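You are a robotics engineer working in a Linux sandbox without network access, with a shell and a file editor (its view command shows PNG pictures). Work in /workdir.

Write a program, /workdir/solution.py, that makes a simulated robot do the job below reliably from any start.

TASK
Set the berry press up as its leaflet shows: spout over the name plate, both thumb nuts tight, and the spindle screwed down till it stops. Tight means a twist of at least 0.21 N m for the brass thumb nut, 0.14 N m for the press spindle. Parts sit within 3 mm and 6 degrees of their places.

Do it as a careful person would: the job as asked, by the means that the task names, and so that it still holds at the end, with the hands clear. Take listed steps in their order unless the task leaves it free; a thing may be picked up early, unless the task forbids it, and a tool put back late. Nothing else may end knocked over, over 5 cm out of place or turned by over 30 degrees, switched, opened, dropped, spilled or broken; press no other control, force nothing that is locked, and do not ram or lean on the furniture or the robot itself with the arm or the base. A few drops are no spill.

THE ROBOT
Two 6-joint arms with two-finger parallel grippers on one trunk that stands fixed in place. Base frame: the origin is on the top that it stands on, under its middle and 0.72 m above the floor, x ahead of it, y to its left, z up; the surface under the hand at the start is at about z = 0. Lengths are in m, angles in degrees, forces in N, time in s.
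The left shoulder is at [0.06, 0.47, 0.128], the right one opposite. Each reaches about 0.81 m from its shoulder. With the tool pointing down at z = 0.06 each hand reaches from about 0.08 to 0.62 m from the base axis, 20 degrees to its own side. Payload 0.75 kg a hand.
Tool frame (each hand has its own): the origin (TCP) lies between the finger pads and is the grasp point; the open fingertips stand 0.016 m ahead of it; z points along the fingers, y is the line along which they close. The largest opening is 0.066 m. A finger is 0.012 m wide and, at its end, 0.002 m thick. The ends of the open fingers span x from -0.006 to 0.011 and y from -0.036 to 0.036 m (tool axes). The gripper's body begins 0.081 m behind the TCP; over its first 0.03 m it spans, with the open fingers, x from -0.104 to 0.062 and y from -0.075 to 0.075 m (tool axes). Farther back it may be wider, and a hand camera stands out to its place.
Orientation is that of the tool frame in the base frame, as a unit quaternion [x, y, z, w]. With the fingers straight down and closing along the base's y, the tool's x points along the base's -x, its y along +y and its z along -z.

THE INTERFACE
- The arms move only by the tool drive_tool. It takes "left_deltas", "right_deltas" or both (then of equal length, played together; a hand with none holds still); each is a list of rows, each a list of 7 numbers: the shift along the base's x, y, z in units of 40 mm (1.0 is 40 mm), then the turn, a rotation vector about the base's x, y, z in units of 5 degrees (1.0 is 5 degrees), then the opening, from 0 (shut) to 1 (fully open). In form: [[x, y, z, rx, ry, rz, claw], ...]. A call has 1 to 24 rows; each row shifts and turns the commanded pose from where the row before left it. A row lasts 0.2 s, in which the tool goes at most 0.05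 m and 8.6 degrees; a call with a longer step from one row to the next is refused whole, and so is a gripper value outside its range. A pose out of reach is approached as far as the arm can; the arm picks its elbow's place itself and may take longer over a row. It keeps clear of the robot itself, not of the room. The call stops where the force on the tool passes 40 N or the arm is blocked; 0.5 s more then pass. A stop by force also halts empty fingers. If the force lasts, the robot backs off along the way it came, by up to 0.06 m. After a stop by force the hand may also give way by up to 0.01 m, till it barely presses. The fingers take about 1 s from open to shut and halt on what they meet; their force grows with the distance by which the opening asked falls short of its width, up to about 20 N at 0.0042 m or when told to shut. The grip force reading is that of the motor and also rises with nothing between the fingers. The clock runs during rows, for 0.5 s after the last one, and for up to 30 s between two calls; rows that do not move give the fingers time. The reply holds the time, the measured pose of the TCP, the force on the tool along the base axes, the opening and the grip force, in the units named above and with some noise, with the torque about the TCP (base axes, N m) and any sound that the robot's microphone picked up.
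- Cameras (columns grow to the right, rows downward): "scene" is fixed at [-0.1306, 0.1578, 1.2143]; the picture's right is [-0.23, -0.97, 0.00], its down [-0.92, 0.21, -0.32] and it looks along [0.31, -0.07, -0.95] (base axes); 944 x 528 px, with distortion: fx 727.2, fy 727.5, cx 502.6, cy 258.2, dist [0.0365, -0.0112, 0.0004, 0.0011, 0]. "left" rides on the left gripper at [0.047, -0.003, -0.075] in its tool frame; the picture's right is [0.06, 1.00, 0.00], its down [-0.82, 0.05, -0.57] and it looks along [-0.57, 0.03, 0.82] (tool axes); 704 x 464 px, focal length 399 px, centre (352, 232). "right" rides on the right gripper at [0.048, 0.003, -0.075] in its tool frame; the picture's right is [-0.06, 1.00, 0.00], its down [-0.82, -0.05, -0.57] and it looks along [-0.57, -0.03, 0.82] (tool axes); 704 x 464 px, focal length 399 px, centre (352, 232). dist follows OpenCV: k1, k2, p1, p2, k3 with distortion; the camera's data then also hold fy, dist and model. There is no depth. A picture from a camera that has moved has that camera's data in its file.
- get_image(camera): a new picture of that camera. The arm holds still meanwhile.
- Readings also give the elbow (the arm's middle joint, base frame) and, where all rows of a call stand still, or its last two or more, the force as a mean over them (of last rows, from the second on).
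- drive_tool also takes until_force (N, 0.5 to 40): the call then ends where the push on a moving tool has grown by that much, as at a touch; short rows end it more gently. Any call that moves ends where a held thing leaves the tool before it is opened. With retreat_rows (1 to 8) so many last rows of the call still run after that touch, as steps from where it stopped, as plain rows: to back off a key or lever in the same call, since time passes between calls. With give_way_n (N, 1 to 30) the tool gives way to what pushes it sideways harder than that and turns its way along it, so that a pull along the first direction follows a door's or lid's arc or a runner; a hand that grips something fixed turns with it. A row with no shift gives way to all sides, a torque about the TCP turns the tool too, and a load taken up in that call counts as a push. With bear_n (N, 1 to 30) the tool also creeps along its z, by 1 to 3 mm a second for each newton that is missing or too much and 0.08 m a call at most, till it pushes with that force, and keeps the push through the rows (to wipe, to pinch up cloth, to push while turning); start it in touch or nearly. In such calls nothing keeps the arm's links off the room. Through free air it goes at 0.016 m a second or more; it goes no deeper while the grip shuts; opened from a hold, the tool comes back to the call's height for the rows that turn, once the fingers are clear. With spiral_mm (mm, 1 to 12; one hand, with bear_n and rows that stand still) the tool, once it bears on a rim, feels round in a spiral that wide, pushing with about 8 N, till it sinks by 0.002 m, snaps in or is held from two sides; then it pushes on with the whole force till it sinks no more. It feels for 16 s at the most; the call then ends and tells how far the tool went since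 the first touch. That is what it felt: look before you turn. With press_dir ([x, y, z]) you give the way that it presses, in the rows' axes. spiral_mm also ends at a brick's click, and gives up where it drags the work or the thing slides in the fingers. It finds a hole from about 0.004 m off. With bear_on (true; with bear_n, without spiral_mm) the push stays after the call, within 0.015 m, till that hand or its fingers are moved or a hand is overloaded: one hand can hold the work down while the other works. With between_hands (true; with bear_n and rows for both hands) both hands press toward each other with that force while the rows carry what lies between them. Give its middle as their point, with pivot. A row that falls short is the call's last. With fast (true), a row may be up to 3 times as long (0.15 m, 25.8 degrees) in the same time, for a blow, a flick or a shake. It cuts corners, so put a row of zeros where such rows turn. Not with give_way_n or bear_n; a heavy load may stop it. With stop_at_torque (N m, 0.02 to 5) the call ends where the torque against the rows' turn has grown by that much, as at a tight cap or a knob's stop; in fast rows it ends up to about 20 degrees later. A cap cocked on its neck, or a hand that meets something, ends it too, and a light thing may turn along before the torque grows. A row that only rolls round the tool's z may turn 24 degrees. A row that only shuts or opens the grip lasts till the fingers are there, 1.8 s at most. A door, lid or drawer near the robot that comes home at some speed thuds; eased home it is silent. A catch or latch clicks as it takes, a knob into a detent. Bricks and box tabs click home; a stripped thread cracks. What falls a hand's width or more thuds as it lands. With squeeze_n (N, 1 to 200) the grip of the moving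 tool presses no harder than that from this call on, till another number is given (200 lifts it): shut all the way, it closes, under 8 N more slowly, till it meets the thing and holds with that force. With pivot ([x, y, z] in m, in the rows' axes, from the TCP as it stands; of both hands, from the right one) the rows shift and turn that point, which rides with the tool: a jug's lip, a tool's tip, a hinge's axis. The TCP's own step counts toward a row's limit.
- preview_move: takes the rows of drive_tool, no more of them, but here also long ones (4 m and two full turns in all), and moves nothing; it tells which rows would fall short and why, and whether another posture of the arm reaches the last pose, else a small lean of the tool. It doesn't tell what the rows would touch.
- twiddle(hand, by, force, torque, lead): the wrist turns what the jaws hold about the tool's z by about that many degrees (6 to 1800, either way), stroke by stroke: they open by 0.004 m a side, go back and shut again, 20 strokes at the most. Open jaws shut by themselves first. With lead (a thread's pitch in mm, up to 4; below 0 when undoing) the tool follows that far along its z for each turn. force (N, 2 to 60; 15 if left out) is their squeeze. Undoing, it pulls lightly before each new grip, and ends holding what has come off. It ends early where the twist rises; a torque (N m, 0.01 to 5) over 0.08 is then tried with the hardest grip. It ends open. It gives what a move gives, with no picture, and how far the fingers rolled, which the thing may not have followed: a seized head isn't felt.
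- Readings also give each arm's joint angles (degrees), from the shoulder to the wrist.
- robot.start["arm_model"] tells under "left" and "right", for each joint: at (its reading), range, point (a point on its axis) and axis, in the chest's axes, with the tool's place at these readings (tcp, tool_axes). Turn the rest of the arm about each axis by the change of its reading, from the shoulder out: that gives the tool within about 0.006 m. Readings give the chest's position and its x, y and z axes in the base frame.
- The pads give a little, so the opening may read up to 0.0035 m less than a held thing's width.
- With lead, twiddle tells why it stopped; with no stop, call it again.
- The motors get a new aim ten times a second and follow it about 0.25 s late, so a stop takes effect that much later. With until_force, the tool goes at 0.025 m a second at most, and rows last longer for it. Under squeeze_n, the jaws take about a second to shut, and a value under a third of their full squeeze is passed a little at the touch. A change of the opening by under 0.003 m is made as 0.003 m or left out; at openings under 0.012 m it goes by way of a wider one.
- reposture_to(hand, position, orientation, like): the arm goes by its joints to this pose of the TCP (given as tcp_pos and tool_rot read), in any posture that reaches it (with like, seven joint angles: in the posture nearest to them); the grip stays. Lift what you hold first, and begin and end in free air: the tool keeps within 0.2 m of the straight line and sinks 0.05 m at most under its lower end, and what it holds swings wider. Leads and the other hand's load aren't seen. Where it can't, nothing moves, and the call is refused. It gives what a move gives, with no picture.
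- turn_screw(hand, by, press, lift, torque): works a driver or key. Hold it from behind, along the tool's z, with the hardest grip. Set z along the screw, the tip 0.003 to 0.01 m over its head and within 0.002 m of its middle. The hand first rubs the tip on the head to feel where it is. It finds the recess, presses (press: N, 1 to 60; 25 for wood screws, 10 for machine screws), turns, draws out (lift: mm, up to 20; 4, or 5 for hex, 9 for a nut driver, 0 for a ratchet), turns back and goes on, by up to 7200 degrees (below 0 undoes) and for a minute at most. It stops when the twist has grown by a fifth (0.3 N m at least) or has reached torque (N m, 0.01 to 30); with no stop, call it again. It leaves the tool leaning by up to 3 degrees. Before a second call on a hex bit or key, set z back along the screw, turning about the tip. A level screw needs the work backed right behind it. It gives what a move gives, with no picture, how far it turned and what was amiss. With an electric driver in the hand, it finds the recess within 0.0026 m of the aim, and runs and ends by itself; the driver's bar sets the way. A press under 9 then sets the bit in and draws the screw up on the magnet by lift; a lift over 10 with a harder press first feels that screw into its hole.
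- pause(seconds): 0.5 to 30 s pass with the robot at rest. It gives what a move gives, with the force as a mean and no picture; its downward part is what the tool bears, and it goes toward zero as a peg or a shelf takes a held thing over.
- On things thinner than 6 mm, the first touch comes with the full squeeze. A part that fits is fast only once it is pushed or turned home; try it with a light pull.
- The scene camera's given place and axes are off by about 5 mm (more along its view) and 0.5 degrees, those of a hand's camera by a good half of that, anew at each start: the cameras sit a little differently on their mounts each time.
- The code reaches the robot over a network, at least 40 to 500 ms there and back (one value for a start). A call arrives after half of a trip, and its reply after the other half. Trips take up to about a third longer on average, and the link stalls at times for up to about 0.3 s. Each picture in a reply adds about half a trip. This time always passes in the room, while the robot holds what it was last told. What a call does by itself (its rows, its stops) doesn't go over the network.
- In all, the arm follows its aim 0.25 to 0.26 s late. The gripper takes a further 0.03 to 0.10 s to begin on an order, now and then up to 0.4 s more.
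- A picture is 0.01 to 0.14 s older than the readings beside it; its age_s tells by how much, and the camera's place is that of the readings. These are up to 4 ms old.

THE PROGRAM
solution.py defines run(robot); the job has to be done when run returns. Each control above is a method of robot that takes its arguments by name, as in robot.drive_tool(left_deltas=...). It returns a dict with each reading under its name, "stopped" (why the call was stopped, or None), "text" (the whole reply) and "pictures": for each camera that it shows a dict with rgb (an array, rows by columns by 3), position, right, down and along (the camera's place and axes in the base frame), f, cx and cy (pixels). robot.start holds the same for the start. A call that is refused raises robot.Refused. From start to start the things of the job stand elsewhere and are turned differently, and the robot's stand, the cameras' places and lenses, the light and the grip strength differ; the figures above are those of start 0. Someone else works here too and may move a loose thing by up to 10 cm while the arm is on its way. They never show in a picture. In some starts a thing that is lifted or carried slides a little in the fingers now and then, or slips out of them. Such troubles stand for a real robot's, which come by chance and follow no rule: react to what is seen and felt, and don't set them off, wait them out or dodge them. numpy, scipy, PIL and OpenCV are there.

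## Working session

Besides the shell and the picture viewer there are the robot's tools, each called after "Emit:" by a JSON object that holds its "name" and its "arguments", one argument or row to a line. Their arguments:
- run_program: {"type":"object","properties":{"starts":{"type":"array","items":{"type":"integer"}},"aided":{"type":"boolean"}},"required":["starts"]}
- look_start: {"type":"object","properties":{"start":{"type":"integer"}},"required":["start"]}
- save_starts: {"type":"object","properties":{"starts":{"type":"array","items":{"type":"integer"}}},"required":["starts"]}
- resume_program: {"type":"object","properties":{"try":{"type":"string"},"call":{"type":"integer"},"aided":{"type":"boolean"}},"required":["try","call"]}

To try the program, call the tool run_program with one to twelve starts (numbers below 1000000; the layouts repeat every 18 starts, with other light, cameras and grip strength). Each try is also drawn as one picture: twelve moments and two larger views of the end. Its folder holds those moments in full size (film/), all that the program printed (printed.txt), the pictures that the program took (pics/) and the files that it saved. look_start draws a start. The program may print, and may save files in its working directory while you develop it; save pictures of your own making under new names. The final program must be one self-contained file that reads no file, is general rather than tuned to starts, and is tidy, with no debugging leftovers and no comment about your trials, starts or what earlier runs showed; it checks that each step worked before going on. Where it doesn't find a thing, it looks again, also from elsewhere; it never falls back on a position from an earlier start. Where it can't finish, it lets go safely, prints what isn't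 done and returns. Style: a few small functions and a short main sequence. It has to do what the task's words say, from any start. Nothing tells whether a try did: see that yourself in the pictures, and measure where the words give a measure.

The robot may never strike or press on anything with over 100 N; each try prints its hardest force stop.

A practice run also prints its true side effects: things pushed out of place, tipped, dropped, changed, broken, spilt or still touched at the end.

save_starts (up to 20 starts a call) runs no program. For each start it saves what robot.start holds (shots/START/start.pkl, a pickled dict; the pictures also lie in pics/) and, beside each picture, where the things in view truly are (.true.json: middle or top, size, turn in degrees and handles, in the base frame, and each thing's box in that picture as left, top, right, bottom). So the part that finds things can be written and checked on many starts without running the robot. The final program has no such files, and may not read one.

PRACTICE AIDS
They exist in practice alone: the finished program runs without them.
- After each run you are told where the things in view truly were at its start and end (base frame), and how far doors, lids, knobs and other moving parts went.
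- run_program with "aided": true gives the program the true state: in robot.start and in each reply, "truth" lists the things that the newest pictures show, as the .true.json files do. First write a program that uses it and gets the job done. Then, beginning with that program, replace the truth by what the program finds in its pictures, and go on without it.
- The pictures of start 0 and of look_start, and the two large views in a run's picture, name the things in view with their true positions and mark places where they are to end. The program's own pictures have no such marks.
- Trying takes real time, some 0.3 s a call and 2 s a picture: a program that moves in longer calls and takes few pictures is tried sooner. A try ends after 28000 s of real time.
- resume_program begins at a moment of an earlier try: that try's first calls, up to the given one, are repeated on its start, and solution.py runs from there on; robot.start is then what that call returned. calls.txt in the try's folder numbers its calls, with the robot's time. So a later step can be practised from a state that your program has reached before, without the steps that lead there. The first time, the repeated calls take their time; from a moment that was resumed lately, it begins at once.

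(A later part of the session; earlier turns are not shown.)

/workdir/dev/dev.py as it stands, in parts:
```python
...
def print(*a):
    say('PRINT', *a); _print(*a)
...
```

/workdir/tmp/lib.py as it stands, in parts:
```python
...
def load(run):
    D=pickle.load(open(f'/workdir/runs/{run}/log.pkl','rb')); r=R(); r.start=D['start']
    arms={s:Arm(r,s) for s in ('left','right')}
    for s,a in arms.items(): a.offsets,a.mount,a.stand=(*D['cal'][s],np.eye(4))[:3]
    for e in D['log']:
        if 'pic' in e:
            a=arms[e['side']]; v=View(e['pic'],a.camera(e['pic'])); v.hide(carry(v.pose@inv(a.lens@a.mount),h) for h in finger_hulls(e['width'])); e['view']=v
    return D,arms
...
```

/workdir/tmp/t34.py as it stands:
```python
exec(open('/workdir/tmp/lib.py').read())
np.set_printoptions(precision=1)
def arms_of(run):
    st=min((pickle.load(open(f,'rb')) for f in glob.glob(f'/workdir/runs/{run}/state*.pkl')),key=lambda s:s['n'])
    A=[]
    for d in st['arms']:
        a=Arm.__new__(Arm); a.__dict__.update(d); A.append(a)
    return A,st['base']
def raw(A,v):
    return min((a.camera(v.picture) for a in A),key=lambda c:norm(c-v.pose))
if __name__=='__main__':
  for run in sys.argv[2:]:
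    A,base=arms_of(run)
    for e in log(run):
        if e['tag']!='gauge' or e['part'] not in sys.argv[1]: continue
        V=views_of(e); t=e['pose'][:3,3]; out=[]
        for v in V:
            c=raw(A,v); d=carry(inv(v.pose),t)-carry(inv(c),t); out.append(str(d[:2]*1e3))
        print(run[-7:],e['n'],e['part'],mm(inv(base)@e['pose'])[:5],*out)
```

View /workdir/runs/036_start31/film.png

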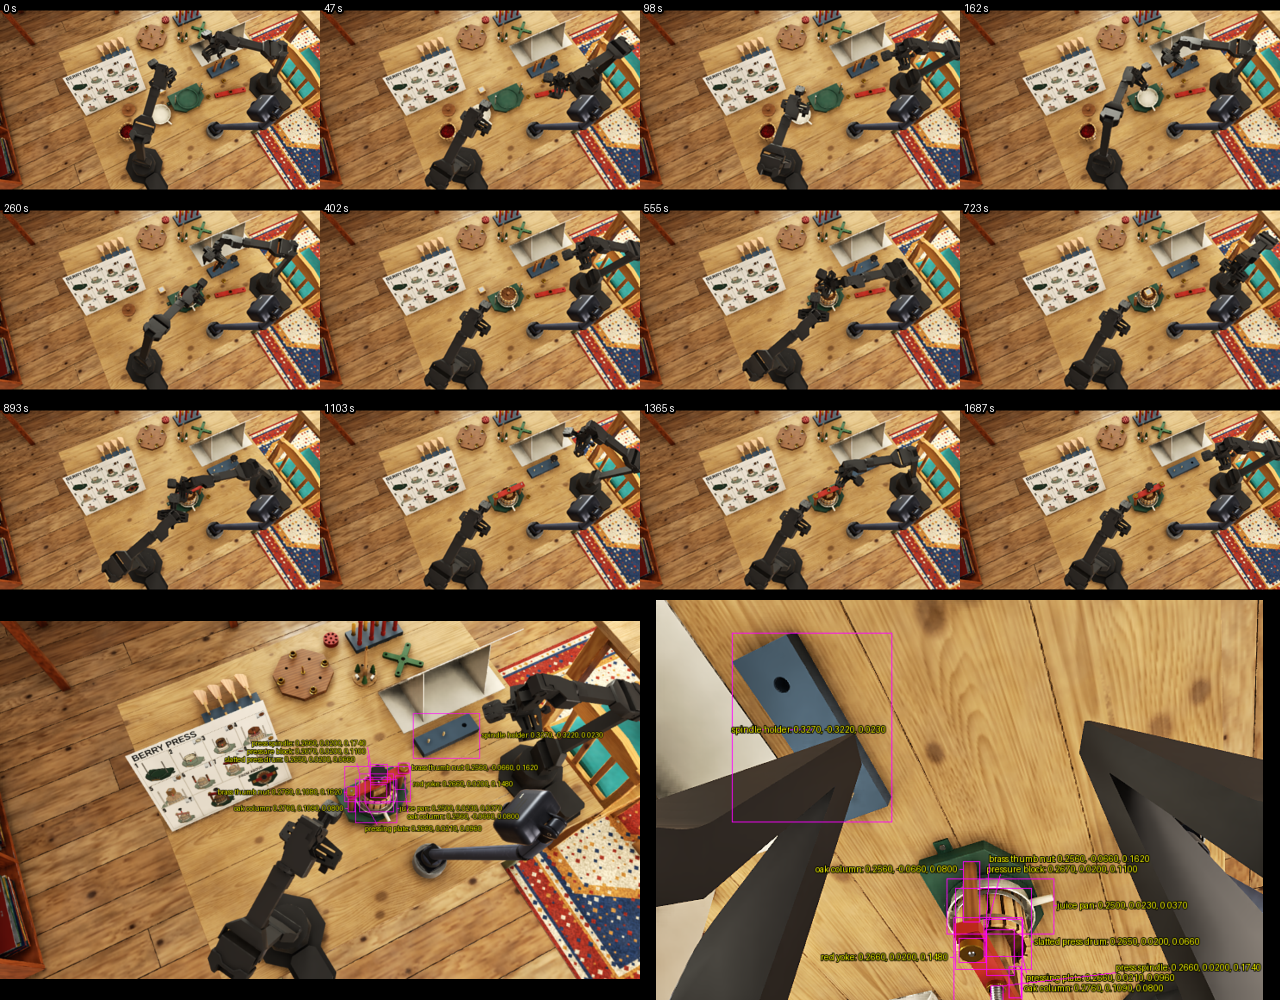

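```bash
cd /workdir && cat tmp/t39.py | head -40; python3 tmp/t39.py 036_start42 890 960 2>&1 | cut -c1-170 | tail -75
```

```text
__name__='x'
exec(open('/workdir/tmp/t34.py').read())
run=sys.argv[1]; A,B=arms_of(run); rg=[int(x) for x in sys.argv[2:]]
C=pickle.load(open(f'/workdir/runs/{run}/calls.pkl','rb'))
for n,name,kw,r in C:
    if any(lo<=n<=hi for lo,hi in zip(rg[::2],rg[1::2])) and name=='drive_tool':
        s=[k.split('_')[0] for k in kw if 'deltas' in k][0]; R=np.array(kw[s+'_deltas']); a=A[s=='right']; a.note(r); p=inv(B)@a.pose
        print(n,s[0],len(R),R[:,:3].sum(0)*40,round(R[:,5].sum()*5),'->',p[:3,3]*1e3,'q6',round(a.q[5]/DEG),'w',round(a.width*1e3,1),'F',np.array(r[s+'_contact_force']),'Mz',r[s+'_moment'][2],'STOP' if r['stopped'] else '')
891 l 17 [-194.9  -76.3   -6.5] 65 -> [-168.    99.7  276.7] q6 -54 w 65.8 F [ 0.3  2.6 -3.3] Mz -0.02 
894 l 11 [ 21.7 219.5  51. ] -24 -> [-177.6  311.9  330.5] q6 1 w 65.8 F [-0.3 -1.3 -3. ] Mz 0.04 
895 r 16 [-137.4 -341.9   45.9] 5 -> [ -89.6 -350.8  330. ] q6 0 w 65.3 F [1.9 1.4 1.6] Mz 0.01 
897 l 24 [ 109.6 -278.8    1.7] 105 -> [-29.5  53.8 327.9] q6 -105 w 65.8 F [-2.3  4.4 -3.7] Mz -0.03 
898 l 7 [ 21.  -54.4   1.9] 21 -> [ -0.3   1.8 327.9] q6 -127 w 65.8 F [-2.1  7.1 -5.3] Mz -0.02 
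899 l 5 [ -0.8  -1.5 -54.8] 0 -> [ -0.8   0.9 273.7] q6 -127 w 65.8 F [-2.7  7.4 -4.6] Mz -0.01 
901 l 3 [0. 0. 0.] 0 -> [ -0.9   0.9 273.7] q6 -127 w 65.8 F [-3.5  6.8 -5.6] Mz 0.0 
902 l 2 [  3.3   1.2 -16.1] 1 -> [  0.4   0.1 261.2] q6 -128 w 65.8 F [-0.4  1.5 -0.6] Mz -0.02 
903 l 2 [-1.2  0.9 -3.6] 0 -> [ -0.1   2.2 254.2] q6 -128 w 65.8 F [ 0.7 -1.8  2.7] Mz 0.02 
904 l 2 [-3.   2.5 22.3] 0 -> [ -0.1   1.9 262.6] q6 -128 w 65.8 F [ 2.4 -2.7  1.1] Mz -0.01 
905 l 2 [-0.8  1.3 -8.5] 0 -> [ -1.1   2.5 253. ] q6 -128 w 65.8 F [ 3.2 -8.8  4.2] Mz -0.01 
906 l 2 [  2.5  -1.5 -19.3] 0 -> [ -0.2   0.6 232.6] q6 -128 w 65.8 F [ 3.9 -8.5  3. ] Mz 0.05 
907 l 1 [-0.2 -2.5 -7.6] 0 -> [ -0.4   0.6 232.7] q6 -128 w 65.8 F [-0.8  4.  -3.2] Mz 0.0 
908 l 3 [0. 0. 0.] 0 -> [  0.1   0.6 232.4] q6 -129 w 44.9 F [ 2.3 -5.5  3.9] Mz 0.0 
909 l 24 [ 0.   0.  -4.5] -270 -> [ -1.   -0.2 230.3] q6 141 w 44.9 F [-1.3  1.2 -2.2] Mz 0.05 
910 l 3 [0. 0. 0.] 0 -> [ -1.    0.3 230.3] q6 141 w 60.7 F [-2.   4.6 -3.6] Mz 0.02 
911 l 13 [0. 0. 0.] 270 -> [ -0.8   0.2 227.8] q6 -128 w 60.7 F [ 2.9 -7.   3.4] Mz 0.0 
912 l 3 [0. 0. 0.] 0 -> [ -0.6   0.2 227.9] q6 -128 w 44.2 F [ 1.7 -5.7  4.3] Mz 0.01 
913 l 24 [ 0.   0.  -4.5] -270 -> [ -1.2  -0.1 223. ] q6 141 w 43.9 F [-1.1  0.4 -4.6] Mz 0.03 
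914 l 3 [0. 0. 0.] 0 -> [ -1.    0.3 223.1] q6 141 w 61.0 F [ 1.6 -2.7  0.8] Mz 0.04 
915 l 13 [0. 0. 0.] 270 -> [ -0.8   1.  224.1] q6 -128 w 61.0 F [ 1.7 -5.9  2.2] Mz 0.0 
916 l 3 [0. 0. 0.] 0 -> [ -0.4   1.1 224.1] q6 -128 w 44.4 F [ 1.2 -1.4  2.7] Mz 0.0 
917 l 24 [ 0.   0.  -4.5] -270 -> [ -1.8   0.1 219.3] q6 141 w 44.2 F [ 2.4 -7.4  6. ] Mz 0.03 
918 l 3 [0. 0. 0.] 0 -> [ -1.    0.7 219.3] q6 141 w 61.2 F [ 0.  -1.6 -0.7] Mz 0.02 
919 l 13 [0. 0. 0.] 270 -> [ -0.1   1.2 219.7] q6 -128 w 61.2 F [ 2.1 -5.2  3.1] Mz 0.01 
920 l 3 [0. 0. 0.] 0 -> [ -0.2   0.9 219.8] q6 -128 w 44.4 F [ 2.  -3.9  6.3] Mz 0.03 
921 l 24 [ 0.   0.  -4.5] -270 -> [ -1.8   0.  214.9] q6 141 w 44.2 F [ 0.9 -4.4  4.7] Mz 0.02 
922 l 3 [0. 0. 0.] 0 -> [ -1.   -0.3 214.6] q6 141 w 61.2 F [ 2.  -5.2  4. ] Mz -0.02 
923 l 13 [0. 0. 0.] 270 -> [  0.3   0.8 212. ] q6 -128 w 61.2 F [ 3.3 -6.5  3. ] Mz 0.0 
924 l 2 [ 0.4  2.1 12.3] 0 -> [ -0.    1.2 214.5] q6 -128 w 61.2 F [ 0.1 -0.2 -3. ] Mz -0.02 
925 l 1 [  0.3  -2.3 -13. ] 0 -> [  0.5   0.8 214.3] q6 -128 w 61.2 F [ 2.1 -6.2  2.7] Mz -0.01 
926 l 3 [0. 0. 0.] 0 -> [  0.    1.6 214.9] q6 -128 w 44.4 F [-2.6  4.5 -0.4] Mz 0.04 
927 l 24 [ 0.   0.  -4.5] -270 -> [ -2.3   0.2 210. ] q6 141 w 44.2 F [ 0.9 -2.8  5.3] Mz 0.03 
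928 l 3 [0. 0. 0.] 0 -> [ -0.8  -0.3 210. ] q6 142 w 61.2 F [ 2.9 -6.2  2.7] Mz 0.0 
929 l 13 [0. 0. 0.] 270 -> [  0.3   0.4 207.2] q6 -128 w 61.2 F [ 0.6 -3.3  0.7] Mz -0.05 
930 l 2 [-0.2  2.6 12.3] 0 -> [ -0.5   1.6 210. ] q6 -128 w 61.2 F [-0.8 -0.6 -3.4] Mz 0.01 
931 l 1 [ -0.4  -1.6 -12.1] 0 -> [ -0.8   1.8 209.2] q6 -128 w 61.2 F [ 2.2 -6.1  2.5] Mz 0.01 
932 l 3 [0. 0. 0.] 0 -> [  0.    1.6 209.1] q6 -128 w 43.7 F [ 1.5 -4.2  4.2] Mz -0.02 
933 l 24 [ 0.   0.  -4.5] -270 -> [ -2.6  -0.4 204.5] q6 113 w 43.7 F [ 1.1 -2.2  6.3] Mz -0.17 STOP
934 l 3 [0. 0. 0.] 0 -> [ -2.3  -0.1 204.5] q6 112 w 60.7 F [-2.6  4.8 -3.5] Mz -0.02 
935 l 11 [0. 0. 0.] 225 -> [ -3.3  -0.2 205.4] q6 -114 w 60.7 F [-0.3  0.6  0.4] Mz -0.01 
936 l 2 [ 5.   1.4 16.5] 1 -> [  0.2   0.1 209. ] q6 -114 w 60.7 F [-0.2  1.3 -2.4] Mz 0.04 
937 l 2 [-1.3  2.3 -3.3] 0 -> [  0.7   1.1 207.2] q6 -114 w 60.7 F [ 2.8 -8.4  2.7] Mz 0.03 
938 l 2 [-1.3 -1.2  6. ] 0 -> [  1.1   0.7 210.9] q6 -114 w 60.7 F [-0.9  2.  -2.4] Mz 0.01 
939 l 2 [-1.2  2.1 -5.1] 0 -> [ -0.1   1.9 208.6] q6 -114 w 60.7 F [ 1.2 -1.9 -0.4] Mz 0.01 
940 l 1 [  2.   -3.1 -11.1] 2 -> [  0.2   1.4 208.2] q6 -116 w 60.7 F [-0.4  1.4 -0.5] Mz -0.02 
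941 l 3 [0. 0. 0.] 0 -> [  0.2   1.7 208.1] q6 -116 w 45.6 F [-1.4  4.  -1.5] Mz -0.06 
942 l 4 [0. 0. 0.] -2 -> [  0.3   1.7 208.1] q6 -114 w 45.1 F [0.  1.4 0.2] Mz 0.04 
943 l 4 [0. 0. 0.] -2 -> [  0.5   1.7 207.9] q6 -113 w 44.9 F [ 1.7 -3.3  0.5] Mz 0.15 
944 l 4 [0. 0. 0.] -2 -> [  0.6   1.7 207.9] q6 -111 w 44.6 F [ 2.3 -2.6  2. ] Mz 0.2 
945 l 4 [0. 0. 0.] -2 -> [  0.6   1.7 207.8] q6 -109 w 44.6 F [-0.3  1.1 -0.6] Mz 0.26 
946 l 4 [0. 0. 0.] -2 -> [  1.    1.6 207.7] q6 -107 w 44.6 F [ 0.   0.1 -0.3] Mz 0.3 
947 l 4 [0. 0. 0.] -2 -> [  1.1   1.5 207.6] q6 -105 w 44.6 F [ 2.  -4.8  2. ] Mz 0.27 
948 l 4 [0. 0. 0.] -2 -> [  1.1   1.5 207.6] q6 -103 w 44.6 F [-0.5  0.3  0.1] Mz 0.25 
949 l 4 [0. 0. 0.] -2 -> [  1.1   1.4 207.6] q6 -101 w 44.6 F [ 0.4 -3.   0.3] Mz 0.28 
950 l 4 [0. 0. 0.] -2 -> [  1.2   1.4 207.6] q6 -99 w 44.6 F [ 0.7 -2.5 -0.2] Mz 0.29 
951 l 4 [0. 0. 0.] -2 -> [  1.3   1.4 207.6] q6 -99 w 44.6 F [ 0.6 -2.7  0.6] Mz 0.61 
952 l 3 [0. 0. 0.] 0 -> [  1.3   1.4 207.6] q6 -96 w 60.7 F [ 0.1 -0.1  0.2] Mz 0.01 
953 l 3 [0. 0. 0.] 45 -> [  1.4   1.2 207.2] q6 -141 w 60.7 F [ 2.5 -3.   1.3] Mz 0.01 
954 l 2 [-3.1  1.7  8.5] 2 -> [ -0.4   1.1 206.1] q6 -143 w 60.7 F [ 2.5 -7.6  2.8] Mz 0.02 
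955 l 2 [ 1.6 -0.7  7.2] -2 -> [  0.7   0.7 210.4] q6 -141 w 60.7 F [ 1.9 -5.4  1.2] Mz 0.03 
956 l 1 [  2.1  -1.3 -15.6] 0 -> [  0.4   0.6 208.9] q6 -141 w 60.7 F [ 0.7 -3.7  1.9] Mz 0.01 
957 l 3 [0. 0. 0.] 0 -> [ -0.6   0.3 208.1] q6 -141 w 45.4 F [-2.   3.  -0.2] Mz 0.08 
958 l 4 [0. 0. 0.] -2 -> [ -0.6   0.3 208.1] q6 -141 w 45.4 F [-0.2 -4.6  4.3] Mz 0.55 
959 l 3 [0. 0. 0.] 0 -> [ -0.3   0.5 207.8] q6 -139 w 65.5 F [ 1.6 -4.3  3.4] Mz -0.01 
960 l 2 [ 0.5 -1.3 -0.5] 0 -> [ -0.3   0.7 211.7] q6 -139 w 65.5 F [-2.9  6.4 -3. ] Mz -0.02 
```

```bash
cd /workdir && cat src/b_arm.py && grep -n "THREAD" src/d_parts.py src/f_plan.py
```

```text
# ---------------------------------------------------------------- arms

OPENING = 0.066
TIP = 0.016
JOINT_LOW = np.array([-170, -88, 12, -170, 10, -168]) * DEG
JOINT_HIGH = np.array([170, 78, 160, 170, 123, 168]) * DEG


def finger_hulls(width):
    """Convex pieces of both fingers at this opening, in the tool frame."""
    hulls = []
    for side in (-1, 1):
        y = side * (width / 2 + np.array([0, 0.003, 0.02, 0.045]))
        hulls.append(np.r_[corners((-0.007, 0.008), y[:2], [TIP + 0.001]), corners((-0.025, 0.025), y[[0, 2]], [-0.048])])
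        hulls.append(corners((-0.028, 0.028), y[[0, 3]], (-0.045, -0.075)))
    return hulls


class Arm:
    """One arm, driven in true coordinates: its readings corrected for its stand and its joint offsets."""

    def __init__(self, robot, side):
        self.robot, self.side = robot, side
        self.inward = -1 if side == "left" else 1  # the way it turns toward the middle
        model = robot.start["arm_model"][side]
        shoulder, elbow, wrist = np.array(model["point"])[[1, 3, 5]]
        self.shoulder = shoulder + robot.start["chest position"]
        self.links = norm([elbow - shoulder, wrist - elbow, model["tcp"] - wrist], axis=1)
        self.stand, self.offsets, self.mount = np.eye(4), np.zeros(6), np.eye(4)
        self.bias = np.zeros(6)  # what the joints were last found to sag beyond the rule
        self.claw, self.other = 1.0, None
        self.held = None  # the pose in the tool frame of the part that was gripped
        self.note(robot.start)
        self.command = self.reading
        self.lens = inv(self.reading) @ camera_pose(robot.start["pictures"][side])

    def forward(self, q):
        upper, fore, hand = self.links
        return (frame(self.shoulder, (0, 0, q[0])) @ frame(turn=(0, q[1], 0)) @ frame((0, 0, upper), (0, q[2], 0))
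                @ frame((0, 0, fore), (0, 0, q[3])) @ frame(turn=(0, q[4], 0)) @ frame((0, 0, hand), (0, 0, q[5])))

    def joints(self, pose):
        upper, fore, hand = self.links
        wrist = pose[:3, 3] - hand * pose[:3, 2] - self.shoulder
        bend = np.arccos(np.clip((wrist @ wrist - upper ** 2 - fore ** 2) / (2 * upper * fore), -1, 1))
        swing = np.arctan2(wrist[1], wrist[0])
        rise = np.arctan2(norm(wrist[:2]), wrist[2]) - np.arctan2(fore * np.sin(bend), upper + fore * np.cos(bend))
        rest = (spin(swing) @ frame(turn=(0, rise + bend, 0)))[:3, :3].T @ pose[:3, :3]
        return np.array([swing, rise, bend, np.arctan2(rest[1, 2], rest[0, 2]),
                         np.arccos(np.clip(rest[2, 2], -1, 1)), np.arctan2(rest[2, 1], -rest[2, 0])])

    def true(self, q):
        """The tool's true pose at these joint readings."""
        return self.stand @ self.forward(q + self.offsets)

    def aim(self, pose):
        """The joint readings at which the tool truly has this pose."""
        return self.joints(inv(self.stand) @ pose) - self.offsets

    def azimuth(self, point):
        return np.arctan2(point[1] - self.shoulder[1], point[0] - self.shoulder[0])

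    def reachable(self, pose):
        """The pose, its fingertips swung away from the shoulder by as little as brings it within reach."""
        swing = self.azimuth(pose[:3, 3])
        for lean in np.arange(0, 45, 0.5) * DEG:
            leaned = frame(pose[:3, 3], (lean * np.sin(swing), -lean * np.cos(swing), 0)) @ frame(-pose[:3, 3]) @ pose
            q = self.aim(leaned)
            if q[2] > JOINT_LOW[2] + 4 * DEG and q[4] < JOINT_HIGH[4]:
                return leaned
        raise Trouble(f"the {self.side} arm does not reach that far")

    @property
    def pose(self):
        return self.true(self.q)

    def note(self, reply):
        self.reply = reply
        self.reading = frame(reply[self.side + "_tcp_pos"], Rotation.from_quat(reply[self.side + "_tool_rot"]).as_rotvec())
        self.q = self.joints(self.reading)
        self.width = reply[self.side + "_width"]

    def path(self, start, goal, shares):
        """Poses on the straight line, turning the way round that the wrist allows."""
        yaws = [self.azimuth(p[:3, 3]) + wrap(heading(p) - self.azimuth(p[:3, 3])) for p in (start, goal)]
        first, last = spin(-yaws[0]) @ start, spin(-yaws[1]) @ goal
        swing = twist(last @ inv(first))[3:]
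        poses = [spin(yaws[0] + s * (yaws[1] - yaws[0])) @ frame(turn=s * swing) @ first for s in shares]
        for s, pose in zip(shares, poses):
            pose[:3, 3] = start[:3, 3] + s * (goal[:3, 3] - start[:3, 3])
        return poses

    def row(self, shift=(0, 0, 0), turn=(0, 0, 0)):
        return [float(v) for v in (*np.divide(shift, 0.04), *np.divide(turn, 5 * DEG), self.claw)]

    def drive(self, rows, **options):
        """Plays the rows and keeps track of the commanded pose; tells why it was stopped, if it was."""
        for first in range(0, len(rows), 24):
            self.note(self.robot.drive_tool(**{self.side + "_deltas": rows[first:first + 24]}, **options))
            if self.reply["stopped"]:
                for arm in (self, self.other):  # after a stop, both arms are told to rest where they are
                    arm.note(self.reply)
                    arm.bias = np.zeros(6)
                    arm.command = arm.sagless(arm.q)
                return self.reply["stopped"]
            for row in np.array(rows[first:first + 24]):
                place = self.command[:3, 3]
                self.command = frame(place + 0.04 * row[:3], 5 * DEG * row[3:6]) @ frame(-place) @ self.command
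        return None

    def restate(self):
        """Gives the command anew as a whole pose, so that it is known exactly. For free air only."""
        self.bias = np.zeros(6)
        pose = self.sagless(self.q)
        with contextlib.suppress(self.robot.Refused):
            self.note(self.robot.reposture_to(hand=self.side, position=pose[:3, 3].tolist(), like=self.reply[self.side + "_joint angles"],
                                              orientation=Rotation.from_matrix(pose[:3, :3]).as_quat().tolist()))
            self.command = pose

    def sag(self, q):
        return self.bias + (0, 2.6 * DEG * norm(self.forward(q)[:2, 3] - self.shoulder[:2]), 0, 0, 0, 0)

    def sagless(self, q):
        """The command under which the joints rest at q in the middle of their dead bands."""
        return self.forward(np.clip(q - self.sag(q), JOINT_LOW - 2 * DEG, JOINT_HIGH + 2 * DEG))

    @property
    def play(self):
        """How far each joint's command lies from the middle of its dead band."""
        return self.joints(self.command) + self.sag(self.q) - self.q

    def follow(self, route):
        """Moves the command through these joint angles."""
        rows = []
        for a, b in itertools.pairwise([self.command, *map(self.sagless, route)]):
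            shift, turn = b[:3, 3] - a[:3, 3], twist(b @ inv(a))[3:]
            pieces = int(max(norm(shift) / 0.045, norm(turn) / (8 * DEG))) + 1
            rows += [self.row(shift / pieces, turn / pieces)] * pieces
        return self.drive(rows + [self.row()] * (len(rows) > 3))

    def step(self, goal):
        """One go at a pose; the command leads each moving joint by its dead band."""
        start, q = self.pose, self.q
        turn = sum(norm(twist(b @ inv(a))[3:]) for a, b in itertools.pairwise(self.path(start, goal, (0, 0.5, 1))))
        count = int(max(norm(goal[:3, 3] - start[:3, 3]) / 0.028, turn / (4.5 * DEG))) + 1
        even = np.linspace(0, 1, count + 1)
        route = np.array([self.aim(p) for p in self.path(start, goal, even - 0.04 * np.sin(2 * np.pi * even))])
        band = np.array([0.14, 0.55 + norm(goal[:2, 3] - self.shoulder[:2]), 0.35, 0.15, 0.17, 0.12]) * DEG
        leads = [self.play]
        for change in np.diff(route, axis=0):
            way = np.sign(change) * (abs(change) * count > 0.05 * DEG)
            leads.append(np.where(way, way * np.clip(way * leads[-1], band, band + 0.6 * DEG), leads[-1]))
        stopped = self.follow([q + 0.2 * leads[0] + 0.8 * leads[1], *(route[1:] + leads[1:])])
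        slid = ((self.q - q) * way > np.clip(0.5 * abs(route[-1] - q), 0.12 * DEG, 0.3 * DEG)) | (abs(self.q - q) > 2 * DEG)
        if not stopped:
            self.bias = self.bias + slid * (np.sign(leads[-1]) * band - self.play)
        return stopped

    def roll(self, angle, sink=0.0, pace=23 * DEG, **options):
        """Turns the wrist alone, clockwise as seen from behind, while the command sinks by so much."""
        count = int(abs(angle) / pace) + 1
        return self.drive([self.row((0, 0, -sink / count), self.command[:3, 2] * angle / count)] * count + [self.row()], **options)

    def relax(self):
        self.follow([self.q])

    def miss(self, goal):
        return goal[:3, 3] - self.pose[:3, 3]

    def move(self, goal, within=0.012, tries=4):
        goal = self.reachable(goal)
        for _ in range(tries):
            if self.step(goal):
                raise Trouble(f"the {self.side} arm was stopped: {self.reply['stopped']}")
            if norm(self.miss(goal) * (1, 1, 0.6)) < within and norm(twist(goal @ inv(self.pose))[3:]) < within * 8:
                break

    def grip(self, width, **options):
        self.claw = min(width / OPENING, 1.0)
        self.drive([self.row()] * 3, **options)

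    def camera(self, picture):
        """The true pose of the camera that took this picture."""
        return self.true(self.joints(camera_pose(picture) @ inv(self.lens))) @ self.lens @ self.mount

    def look(self):
        picture = self.robot.get_image(camera=self.side)["pictures"][self.side]
        view = View(picture, self.camera(picture))
        view.hide(carry(view.pose @ inv(self.lens @ self.mount), hull) for hull in finger_hulls(self.width))
        return view

    def facing(self, target, yaw, lean, distance):
        """The tool pose that puts the target between the fingers in the picture, so far from the camera."""
        eye = tool((0, 0, 0), yaw, lean) @ self.lens
        return tool(target - eye[:3, 3] - distance * carry(eye, (0, -0.05, 1)) + distance * eye[:3, 3], yaw, lean)


src/d_parts.py:154:ROD_THREAD = Thread(NUT, pinch((-0.001, 0, 0.017), 0), 0.00125, 0.21 + 0.04)
src/d_parts.py:155:YOKE_THREAD = Thread(SPINDLE, pinch((-0.002, 0, 0.075), 0, 22.5 * DEG), 0.006, 0.14 + 0.08)
```

```bash
cd /workdir && cat > tmp/t41.py <<'EOF'
import pickle,glob,numpy as np,os
for f in sorted(glob.glob('/workdir/runs/*/calls.pkl')):
    C=pickle.load(open(f,'rb')); run=f.split('/')[-2]
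    g=[]; z0={}; t0={}; w={}; count=0; rose={}
    for n,name,kw,r in C:
        if name!='drive_tool' or r is None: continue
        s=[k.split('_')[0] for k in kw if 'deltas' in k][0]; R=np.array(kw[s+'_deltas'])
        if R[-1,6]==0 and not abs(R[:,:6]).any() and len(R)==3 and not r['stopped']:
            z0[s]=r[s+'_tcp_pos'][2]; t0[s]=r['clock']; w[s]=r[s+'_width']; g.append(r[s+'_gripper_force']); rose[s]=[]
        elif s in rose: rose[s].append(round((r[s+'_tcp_pos'][2]-z0[s])*1e3))
        if r['stopped'] and 'left the tool' in r['stopped']:
            print('   ',run,n,s,'w',w[s],'rise',rose[s][-6:],'dt',round(r['clock']-t0[s],1),r['stopped'][:20],'rows',len(R),np.round(R[:,2]*40).tolist()[:8], [l for l in r['text'].split('\n') if 'ound' in l])
    if g: print(run,'grip',np.round(np.median(g),1))
EOF
python3 tmp/t41.py; grep -l "left the tool" runs/*/calls.txt runs/*/dev.txt 2>/dev/null
```

```text
029_start0 grip 20.0
030_start0 grip 20.4
    031_start1 61 left w 0.0039 rise [5, 17, 32] dt 4.5 stopped in row 2 (le rows 2 [0.0, 13.0] []
031_start1 grip 31.0
031_start12 grip 33.2
031_start14 grip 23.0
031_start3 grip 33.4
032_start1 grip 31.0
032_start12 grip 33.0
032_start3 grip 32.9
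032_start8 grip 25.0
033_start20 grip 33.0
    033_start22 62 left w 0.0031 rise [8, 20, 28, 196] dt 6.0 stopped in row 9 (le rows 9 [0.0, 19.0, 23.0, 28.0, 30.0, 28.0, 23.0, 19.0] []
    033_start22 92 left w 0.0028 rise [7, 17, 31, 197] dt 5.2 stopped in row 8 (le rows 8 [0.0, 22.0, 28.0, 34.0, 33.0, 28.0, 22.0, 0.0] []
033_start22 grip 33.0
033_start23 grip 32.9
    033_start24 287 left w 0.0411 rise [8, 18, 30, 179] dt 5.3 stopped in row 7 (le rows 8 [-0.0, 21.0, 27.0, 33.0, 33.0, 27.0, 3.0, 0.0] []
033_start24 grip 33.0
033_start25 grip 33.0
033_start32 grip 33.0
035_start27 grip 32.9
035_start40 grip 29.8
    036_start28 634 right w 0.0285 rise [180, 176, 172, 171, 165, 165] dt 34.3 stopped in row 1 (ri rows 2 [19.0, 2.0] []
036_start28 grip 33.0
036_start29 grip 32.8
    036_start31 678 right w 0.0287 rise [5, 19, 20] dt 3.3 stopped in row 1 (ri rows 2 [0.0, 11.0] []
036_start31 grip 32.9
036_start33 grip 33.0
    036_start34 843 right w 0.0462 rise [7, 17, 30, 128] dt 6.3 stopped in row 5 (ri rows 8 [0.0, 22.0, 28.0, 33.0, 33.0, 21.0, 22.0, 0.0] []
036_start34 grip 29.9
036_start35 grip 33.0
036_start42 grip 30.0
036_start43 grip 25.9
runs/026_start0/dev.txt
runs/031_start1/dev.txt
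runs/033_start22/dev.txt
runs/033_start24/dev.txt
runs/036_start28/dev.txt
runs/036_start31/dev.txt
runs/036_start34/dev.txt
```

```bash
cd /workdir && cat src/a_geom.py src/c_vision.py src/d_parts.py
```

```text
"""Sets up the berry press: pan, drum, plate, block, columns, yoke, thumb nuts, spindle.

The arms' readings are off by degrees, so both arms are first calibrated on pictures of the press
base. Each part is then found, picked, measured in the hand by both hand cameras, and lowered home.
Poses are 4 x 4 matrices; lengths are in m and angles in rad unless a name says otherwise.
"""
import contextlib
import copy
import itertools
from dataclasses import dataclass
from typing import Callable

import cv2
import numpy as np
from numpy.linalg import inv, norm
from scipy.ndimage import gaussian_filter1d
from scipy.spatial.transform import Rotation

DEG = np.pi / 180


class Trouble(Exception):
    """A step that did not work."""


# ---------------------------------------------------------------- geometry

def frame(shift=(0, 0, 0), turn=(0, 0, 0)):
    pose = np.eye(4)
    pose[:3, :3] = cv2.Rodrigues(np.array(turn, float))[0]
    pose[:3, 3] = shift
    return pose


def spin(yaw):
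    return frame(turn=(0, 0, yaw))


def twist(pose):
    return np.r_[pose[:3, 3], Rotation.from_matrix(pose[:3, :3]).as_rotvec()]


def carry(pose, points):
    return np.asarray(points) @ pose[:3, :3].T + pose[:3, 3]


def raised(pose, height):
    return frame((0, 0, height)) @ pose


def heading(pose):
    """Turn about the vertical, read off the y axis, which a leaning tool keeps level."""
    return np.arctan2(-pose[0, 1], pose[1, 1])


def tilt(pose):
    return np.arccos(np.clip(pose[2, 2], -1, 1))


def wrap(angle, period=2 * np.pi):
    return (angle + period / 2) % period - period / 2


def tool(position, yaw, lean=0.0):
    """A tool pose with the fingers down, their tips swung ahead by lean."""
    return frame(position, (0, 0, yaw)) @ frame(turn=(0, np.pi - lean, 0))


def corners(*spans):
    return np.array(list(itertools.product(*spans)), float)


def circle(radius, count=24, first=0.0):
    angles = first + np.linspace(0, 2 * np.pi, count, endpoint=False)
    return np.c_[radius * np.cos(angles), radius * np.sin(angles)]


def oblong(half_x, half_y):
    return np.array([(1, -1), (1, 1), (-1, 1), (-1, -1)]) * (half_x, half_y)


def solve(residuals, start, spread, noise, rounds=4):
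    """Robust least squares; spread is how far each unknown is expected to lie from zero."""
    x = np.array(start, float)
    for _ in range(rounds):
        r = residuals(x) / noise
        slope = np.array([(residuals(x + step) / noise - r) / 1e-3 for step in np.diag(spread) * 1e-3])
        weighted = slope / (1 + r ** 2)
        x -= spread * np.linalg.solve(weighted @ slope.T + np.eye(len(x)), weighted @ r + x / spread)
    return x


# ---------------------------------------------------------------- pictures

def camera_pose(picture):
    axes = np.c_[picture["right"], picture["down"], picture["along"]]
    return frame(picture["position"], Rotation.from_matrix(axes).as_rotvec())


class View:
    """A picture with its camera's pose. Colours are relative to the table's wood, hidden pixels are NaN."""

    def __init__(self, picture, pose=None):
        self.picture = picture
        self.pose = camera_pose(picture) if pose is None else pose
        self.posts = np.zeros((0, 4))  # upright cylinders that block the view: x, y, radius, top
        rgb = picture["rgb"].astype(np.float32) + 4
        some = rgb[::4, ::4].reshape(-1, 3)
        red, green, blue = some.T
        woody = (red > 90) & (green > 0.68 * red) & (green < 0.97 * red) & (blue < 0.82 * green) & (blue > 0.35 * green)
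        self.rgb = rgb / np.median(some[woody] if woody.sum() > 100 else some, axis=0)

    def project(self, points, pose=None):
        pose, picture = self.pose if pose is None else pose, self.picture
        local = (points - pose[:3, 3]) @ pose[:3, :3]
        flat = local[..., :2] / np.maximum(local[..., 2:], 0.004)
        if picture.get("dist") is not None:
            square = np.minimum((flat ** 2).sum(-1, keepdims=True), 1)
            flat = flat * (1 + picture["dist"][0] * square + picture["dist"][1] * square ** 2)
        return flat * picture["f"] + (picture["cx"] - 0.5, picture["cy"] - 0.5)

    def hide(self, hulls):
        mask = np.zeros(self.rgb.shape[:2], np.uint8)
        for hull in hulls:
            cv2.fillConvexPoly(mask, cv2.convexHull(self.project(hull).round().astype(np.int32)), 1)
        self.rgb = np.where(cv2.dilate(mask, np.ones((5, 5)))[..., None], np.float32("nan"), self.rgb)
        return self

    def screened(self, points):
        """Which points lie behind a post."""
        ray = self.pose[:3, 3] - points
        ray /= norm(ray[:, :2], axis=1, keepdims=True)
        toward = self.posts[:, :2] - points[:, None, :2]
        along = (toward * ray[:, None, :2]).sum(-1)
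        half = np.sqrt(np.maximum(self.posts[:, 2] ** 2 - (toward ** 2).sum(-1) + along ** 2, 0))
        height = points[:, 2:] + np.maximum(along - half, 0.012) * ray[:, 2:]
        return ((half > 0) & (along + half > 0.012) & (height < self.posts[:, 3])).any(1)

    def sample(self, pixels):
        u, v = np.clip(pixels, -9, 9999).astype(np.float32).transpose(2, 0, 1)
        return cv2.remap(self.rgb, u, v, cv2.INTER_LINEAR, borderValue=(np.nan,) * 3)


# An edge is a row of nine: its point, its direction, and the colour weights in which the side to its
# left, as the camera sees it, is higher. Weights of zero stand for any change of colour.
ANY, LIGHT, DARK = (0, 0, 0), (0.35, 0.35, 0.35), (-0.35, -0.35, -0.35)
GREEN, GREY, RED = (-1, 1, 0), (-0.6, 0, 0.6), (1, -1, 0)
WHITE, BROWN = (0, 0, 0.7), (1.5, -1.9, 0)


def line(start, end, count, colour=ANY):
    along = np.subtract(end, start)
    points = start + np.outer((np.arange(count) + 0.5) / count, along)
    return np.c_[points, np.tile([*along / norm(along), *colour], (count, 1))]


def arc(radius, z, count, colour=ANY, middle=0.0, half=np.pi, centre=(0, 0)):
    a = middle + half * ((2 * np.arange(count) + 1) / count - 1)
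    return np.c_[centre[0] + radius * np.cos(a), centre[1] + radius * np.sin(a), np.full(count, z),
                 -np.sin(a), np.cos(a), np.tile([0, *colour], (count, 1))]


def bearing(eye, centre=(0, 0)):
    return np.arctan2(eye[1] - centre[1], eye[0] - centre[0])


def near_arc(radius, z, eye, count, colour=ANY, half=1.2):
    return arc(radius, z, count, colour, bearing(eye), half)


def far_arc(radius, z, eye, count, colour=ANY, half=1.6):
    return arc(radius, z, count, colour, bearing(eye) + np.pi, half)


def flanks(radius, low, high, eye, count, colour=ANY, centre=(0, 0)):
    """The two outlines of an upright cylinder."""
    half = np.arccos(min(radius / norm(eye[:2] - centre), 1))
    right, left = (centre + radius * np.array([np.cos(a), np.sin(a)]) for a in bearing(eye, centre) + np.array([half, -half]))
    return np.r_[line((*right, low), (*right, high), count, colour), line((*left, high), (*left, low), count, colour)]


def prism(outline, low, high, eye, spacing, colour=ANY, inner=False):
    """The outline of an upright prism; with inner, also the top edges of the faces toward the eye."""
    edges = []
    for a, b in zip(outline, np.roll(outline, -1, axis=0)):
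        count = int(norm(b - a) / spacing) + 1
        seen = (b[1] - a[1]) * (eye[0] - a[0]) > (b[0] - a[0]) * (eye[1] - a[1])
        edges.append(line((*a, low if seen else high), (*b, low if seen else high), count, colour))
        if seen and inner:
            edges.append(line((*a, high), (*b, high), count))
    return np.vstack(edges)


def contrast(view, pose, edges, reach):
    """Each edge's pixel and normal, and the strength of its colour step at offsets along that normal."""
    pixels = view.project(carry(pose, edges[:, :3]))
    along = view.project(carry(pose, edges[:, :3] + 1e-4 * edges[:, 3:6])) - pixels
    along /= norm(along, axis=1, keepdims=True) + 1e-12
    normals = np.c_[-along[:, 1], along[:, 0]]
    offsets = np.arange(-reach - 2.5, reach + 2.6, 0.5)
    across = pixels[:, None] + offsets[:, None] * normals[:, None]
    profile = np.mean([view.sample(across + k * along[:, None]) for k in (-1, 0, 1)], axis=0)
    fall = -gaussian_filter1d(profile, 1.6, axis=1, order=1, truncate=3)[:, 5:-5]
    level = 0.4 + 0.6 * gaussian_filter1d(profile.mean(-1), 1.6, axis=1, truncate=3)[:, 5:-5]
    strength = np.where(edges[:, 6:].any(1)[:, None], (fall * edges[:, None, 6:]).sum(-1), 0.5 * norm(fall, axis=-1))
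    strength[view.screened(carry(pose, edges[:, :3]))] = np.nan
    return pixels, normals, offsets[5:-5], strength / level


def match(view, pose, edges, reach):
    """The edges found within reach (pixels): their model points, pixels and normals, and how many were in sight."""
    pixels, normals, offsets, strength = contrast(view, pose, edges, reach)
    in_sight = np.isfinite(strength[:, abs(offsets) < 1.1]).all(1)
    before, here, after = strength[:, :-2], strength[:, 1:-1], strength[:, 2:]
    peaks = np.where((here >= before) & (here > after), np.minimum(here, 0.06 + 0.1 * here), 0)
    best = np.arange(len(edges)), np.argmax(peaks * np.exp(-0.7 * (offsets[1:-1] / reach) ** 2), axis=1)
    found = in_sight & (peaks[best] > 0.008)
    before, here, after = before[best][found], here[best][found], after[best][found]
    shift = offsets[1:-1][best[1]][found] + 0.25 * (after - before) / (2 * here - before - after)
    return edges[found, :3], pixels[found] + shift[:, None] * normals[found], normals[found], in_sight.sum()


def misfit(view, pose, matched, camera=None):
    points, pixels, normals, _ = matched
    return ((view.project(carry(pose, points), camera) - pixels) * normals).sum(1)


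# ---------------------------------------------------------------- the kit
# Each part's frame stands at the middle of its foot. The base's x points away from the name plate.

BASE_OUTLINE = np.array([(0.075, -0.109), (0.075, 0.109), (-0.03, 0.109), (-0.075, 0.05), (-0.075, -0.05), (-0.03, -0.109)])
BASE_TOP, ROD_TOP, ROD_Y, ROD_RADIUS = 0.0215, 0.168, 0.088, 0.0039


def rod_edges(eye):
    return np.vstack([edges for rod in ((0, ROD_Y), (0, -ROD_Y)) for edges in (
        flanks(ROD_RADIUS, ROD_TOP - 0.014, ROD_TOP - 0.003, eye, 6, GREY, rod),
        arc(0.003, ROD_TOP, 4, GREY, bearing(eye, rod) + np.pi, 0.5, rod))])


def slab_edges(eye):
    outline = prism(BASE_OUTLINE, 0, BASE_TOP, eye, 0.007, GREEN)
    name_plate = (outline[:, 0] < -0.074) & (outline[:, 2] == 0)
    return outline[~name_plate]


def base_edges(eye):
    return np.r_[slab_edges(eye), near_arc(0.0716, 0.028, eye, 16, LIGHT), rod_edges(eye)]


def pan_edges(eye):
    root, mouth = np.array([(-0.074, 0, 0.0177), (-0.096, 0, 0.0177)])
    side = np.cross(mouth - root, eye - root)
    side *= 0.0054 / norm(side)
    spout = np.r_[line(root + side, mouth + side, 12, WHITE), line(mouth - side, root - side, 12, WHITE)]
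    lugs = [line(*carry(lug, [(0.054, side * 0.006, 0.0093), (0.0578, side * 0.006, 0.0135)][::-side]), 3, np.multiply(1.5, LIGHT))
            for lug in map(spin, np.arange(30, 360, 60) * DEG) if lug[:2, 0] @ eye[:2] < 0.6 * eye[2] for side in (-1, 1)]
    return np.vstack([arc(0.0669, 0.027, 48, WHITE), near_arc(0.0617, 0.0024, eye, 20, WHITE, 0.9), spout, *lugs])


def drum_edges(eye):
    edges = [near_arc(0.0525, z, eye, 12, np.multiply(side, GREY), 1.0) for z, side in ((0.0673, -1), (0.0593, 1), (0.0145, -1))]
    for slat in map(spin, np.arange(16) * 22.5 * DEG):
        ahead = slat[:2, 0] @ (eye[:2] - 0.05 * slat[:2, 0]) / norm(eye - (0, 0, 0.05))
        edges.append(line(*carry(slat, [(0.0449, -0.006, 0.075), (0.0449, 0.006, 0.075)]), 2, DARK))
        for side in (-1, 1):
            edges.append(line(*carry(slat, [(0.046, side * 0.0078, 0.075), (0.05, side * 0.0078, 0.075)][::-side]), 1, LIGHT))
            if ahead > 0.4:
                edges.append(line(*carry(slat, [(0.051, side * 0.0078, 0.025), (0.051, side * 0.0078, 0.056)][::side]), 3, LIGHT))
    return np.vstack(edges)


def plate_edges(eye):
    disc = np.r_[far_arc(0.0434, 0.0102, eye, 30, BROWN), near_arc(0.0434, 0, eye, 20), near_arc(0.0434, 0.0102, eye, 16, LIGHT, 1.0)]
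    knob = np.r_[near_arc(0.0109, 0.0102, eye, 6, DARK, 1.0), flanks(0.0109, 0.013, 0.03, eye, 5),
                 near_arc(0.009, 0.0342, eye, 16, np.multiply(1.5, LIGHT), 1.6), far_arc(0.009, 0.0342, eye, 6, ANY, 0.9)]
    return np.r_[disc, knob]


def block_edges(eye):
    steel, wood = oblong(0.014, 0.014), oblong(0.021, 0.021)
    return np.r_[prism(steel, 0.04, 0.04, eye, 0.003, GREY), prism(wood, 0, 0.0392, eye, 0.005, inner=True)]


def column_edges(eye):
    return np.r_[flanks(0.0098, 0.004, 0.108, eye, 18), near_arc(0.0098, 0.0003, eye, 10, ANY, 1.1),
                 arc(0.0044, 0.112, 14 * (eye[2] > 0.14), DARK), far_arc(0.0095, 0.112, eye, 8 * (eye[2] > 0.12), ANY, 1.2)]


def yoke_edges(eye):
    holes = [arc(0.0046, 0.016, 12, DARK, centre=(0, y)) for y in (-ROD_Y, ROD_Y)]
    return np.vstack([prism(oblong(0.015, 0.104), 0, 0.016, eye, 0.007, RED, inner=True), *holes])


def nut_edges(eye):
    face = prism(circle(0.0144, 12, 15 * DEG), 0.015, 0.015, eye, 0.0027, DARK)
    return np.r_[prism(circle(0.015, 12, 15 * DEG), 0.0054, 0.0142, eye, 0.0027), arc(0.0043, 0.015, 16),
                 face[face[:, :2] @ eye[:2] > 0.004 * norm(eye[:2])]]


def spindle_edges(eye):
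    steep = eye[2] > 0.08 + 0.8 * norm(eye[:2])
    knob = np.vstack([near_arc(0.0239, 0.0705, eye, 20, DARK, 1.1), far_arc(0.0239, 0.0825, eye, 20 * steep, DARK, 1.1),
                      *(arc(0.0239, 0.0825, 7 * steep, DARK, bearing(eye) + side, 0.35) for side in (-1.6, 1.6))])
    outward = knob[:, :2] / norm(knob[:, :2], axis=1, keepdims=True)
    lobe = 8 * np.arctan2(outward[:, 1:], outward[:, :1])
    knob[:, :2] += 0.0015 * np.cos(lobe) * outward
    knob[:, 3:5] -= 0.5 * np.sin(lobe) * outward
    return knob if steep else np.r_[knob, flanks(0.0247, 0.072, 0.081, eye, 6, DARK), flanks(0.0067, 0.006, 0.058, eye, 24)]


# A tint gives the ranges of red over green, blue over green, and green, as logarithms relative to the wood.
ALL = (-9, 9)
BASE_GREEN, HOLDER_BLUE = ((-9, -0.35), (-9, 0.48), ALL), ((-9, -0.24), (0.42, 9), (-1.2, 0))
PAPER = ((-0.35, 0), (0.22, 0.7), (-0.4, 9))


PAD = np.array([0.003, 0, 0.005])  # the middle of the fingers' hold, in the tool frame


def pinch(point, lean_deg, yaw=0.0, roll=0.0):
    return frame(point, (0, 0, yaw)) @ frame(turn=(roll, 0, 0)) @ tool((0, 0, 0), 0, lean_deg * DEG) @ frame(-PAD)


def wall_grips(radius, z, slope, angles_deg):
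    return [spin(angle * DEG) @ pinch((radius, 0, z), lean, side * np.pi / 2, side * slope)
            for lean in (15, 25, 5, 35) for angle in angles_deg for side in (-1, 1)]


@dataclass(eq=False)
class Part:
    name: str
    edges: Callable
    tint: tuple
    face: np.ndarray  # the outline of the patch that has this tint
    face_z: float
    period: float  # it looks the same when turned by this
    posts: list  # upright cylinders that cover it: x, y, radius, top
    grips: list  # tool poses in its frame, the preferred ones first
    width: float  # between the fingers
    entry: float  # how far above its seat it meets what guides it
    keyed: bool = False  # whether its turn matters
    roomy: bool = False  # whether its seat leaves it play
    rest: float = 0.0  # the height of its foot as it is laid out
    clear: float = 0.5  # the evidence from which on it counts as seen

    @property
    def yaws(self):
        """The turns among which its own is sought."""
        return [0] if self.period == ROUND else np.arange(0, self.period, min(self.period / 5, 5 * DEG))


ROUND = 15 * DEG
PAN = Part("pan", pan_edges, PAPER, circle(0.063), 0.02, 360 * DEG, [(0, 0, 0.067, 0.027), (-0.085, 0, 0.015, 0.02)],
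           wall_grips(0.0642, 0.022, 12 * DEG, [a + b for a in range(-120, 121, 60) for b in (-11, 0, 11)]), 0.004, 0.008, keyed=True, clear=0.65)
DRUM = Part("drum", drum_edges, ((0.7, 9), ALL, (-9, -1.3)), circle(0.04), 0.055, 22.5 * DEG,
            [(x, y, 0.007, 0.075) for x, y in circle(0.048)], wall_grips(0.048, 0.066, 0, [0]), 0.007, 0.026, roomy=True)
PLATE = Part("plate", plate_edges, ((0.15, 0.7), (-0.5, 0.2), (-1.3, -0.1)), circle(0.042), 0.01, ROUND,
             [(0, 0, 0.044, 0.01), (0, 0, 0.011, 0.036)], [pinch((0, 0, 0.027), lean) for lean in (15, 25, 5, 35)], 0.022, 0.027)
BLOCK = Part("block", block_edges, ((-0.45, -0.03), (0.2, 0.9), ALL), circle(0.012), 0.04, 90 * DEG, [(0, 0, 0.028, 0.04)],
             [pinch((0, 0, 0.028), lean) for lean in (15, 25, 5, 35)], 0.042, 0.027, keyed=True, roomy=True, clear=0.58)
COLUMN = Part("column", column_edges, ((0.05, 0.9), ALL, ALL), circle(0.009), 0.112, ROUND, [(0, 0, 0.01, 0.112)],
              [pinch((0, 0, 0.095), lean) for lean in (25, 35, 45)], 0.02, 0.1465, rest=0.026, clear=0.68)
YOKE = Part("yoke", yoke_edges, ((0.7, 9), ALL, ALL), oblong(0.015, 0.104), 0.016, 180 * DEG,
            [(0, y, 0.02, 0.02) for y in np.linspace(-0.09, 0.09, 7)],
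            [pinch((0, 0, 0.014), lean, np.pi / 2) for lean in (10, 20, 30)], 0.03, 0.0345, keyed=True, clear=0.6)
NUT = Part("nut", nut_edges, ((-0.1, 0.7), (-9, -0.3), ALL), circle(0.013), 0.013, 30 * DEG, [(0, 0, 0.015, 0.015)],
           [pinch((-0.003 * np.sin(lean * DEG), 0, 0.014), lean) for lean in (0, 10, 20, 30)], 0.029, 0.008, clear=0.58)
SPINDLE = Part("spindle", spindle_edges, ((-0.45, 0.1), (0.1, 0.9), (-9, -0.5)), circle(0.023), 0.082, 45 * DEG,
               [(0, 0, 0.026, 0.086)], [pinch((0, 0, 0.076), lean, 22.5 * DEG) for lean in (0, 8, 16, 24)], 0.047, 0.008, rest=0.003, clear=0.55)


@dataclass
class Thread:
    part: Part
    grip: np.ndarray  # upright, with the wrist's axis near the part's
    pitch: float
    tight: float  # the twist to be read at the wrist, in N m: what counts as tight and a margin


ROD_THREAD = Thread(NUT, pinch((-0.001, 0, 0.017), 0), 0.00125, 0.21 + 0.04)
YOKE_THREAD = Thread(SPINDLE, pinch((-0.002, 0, 0.075), 0, 22.5 * DEG), 0.006, 0.14 + 0.08)
BASE_POSTS = [(0, 0, 0.076, 0.028), (0.022, 0.058, 0.06, 0.022), (0.022, -0.058, 0.06, 0.022)]
ROD_POSTS = [(0, ROD_Y, 0.005, ROD_TOP), (0, -ROD_Y, 0.005, ROD_TOP)]
HOLDER_POSTS = [(0, y, 0.04, 0.026) for y in np.linspace(-0.08, 0.08, 5)] + [(0, y, 0.005, 0.046) for y in (-0.075, -0.015, 0.015, 0.075)]
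```

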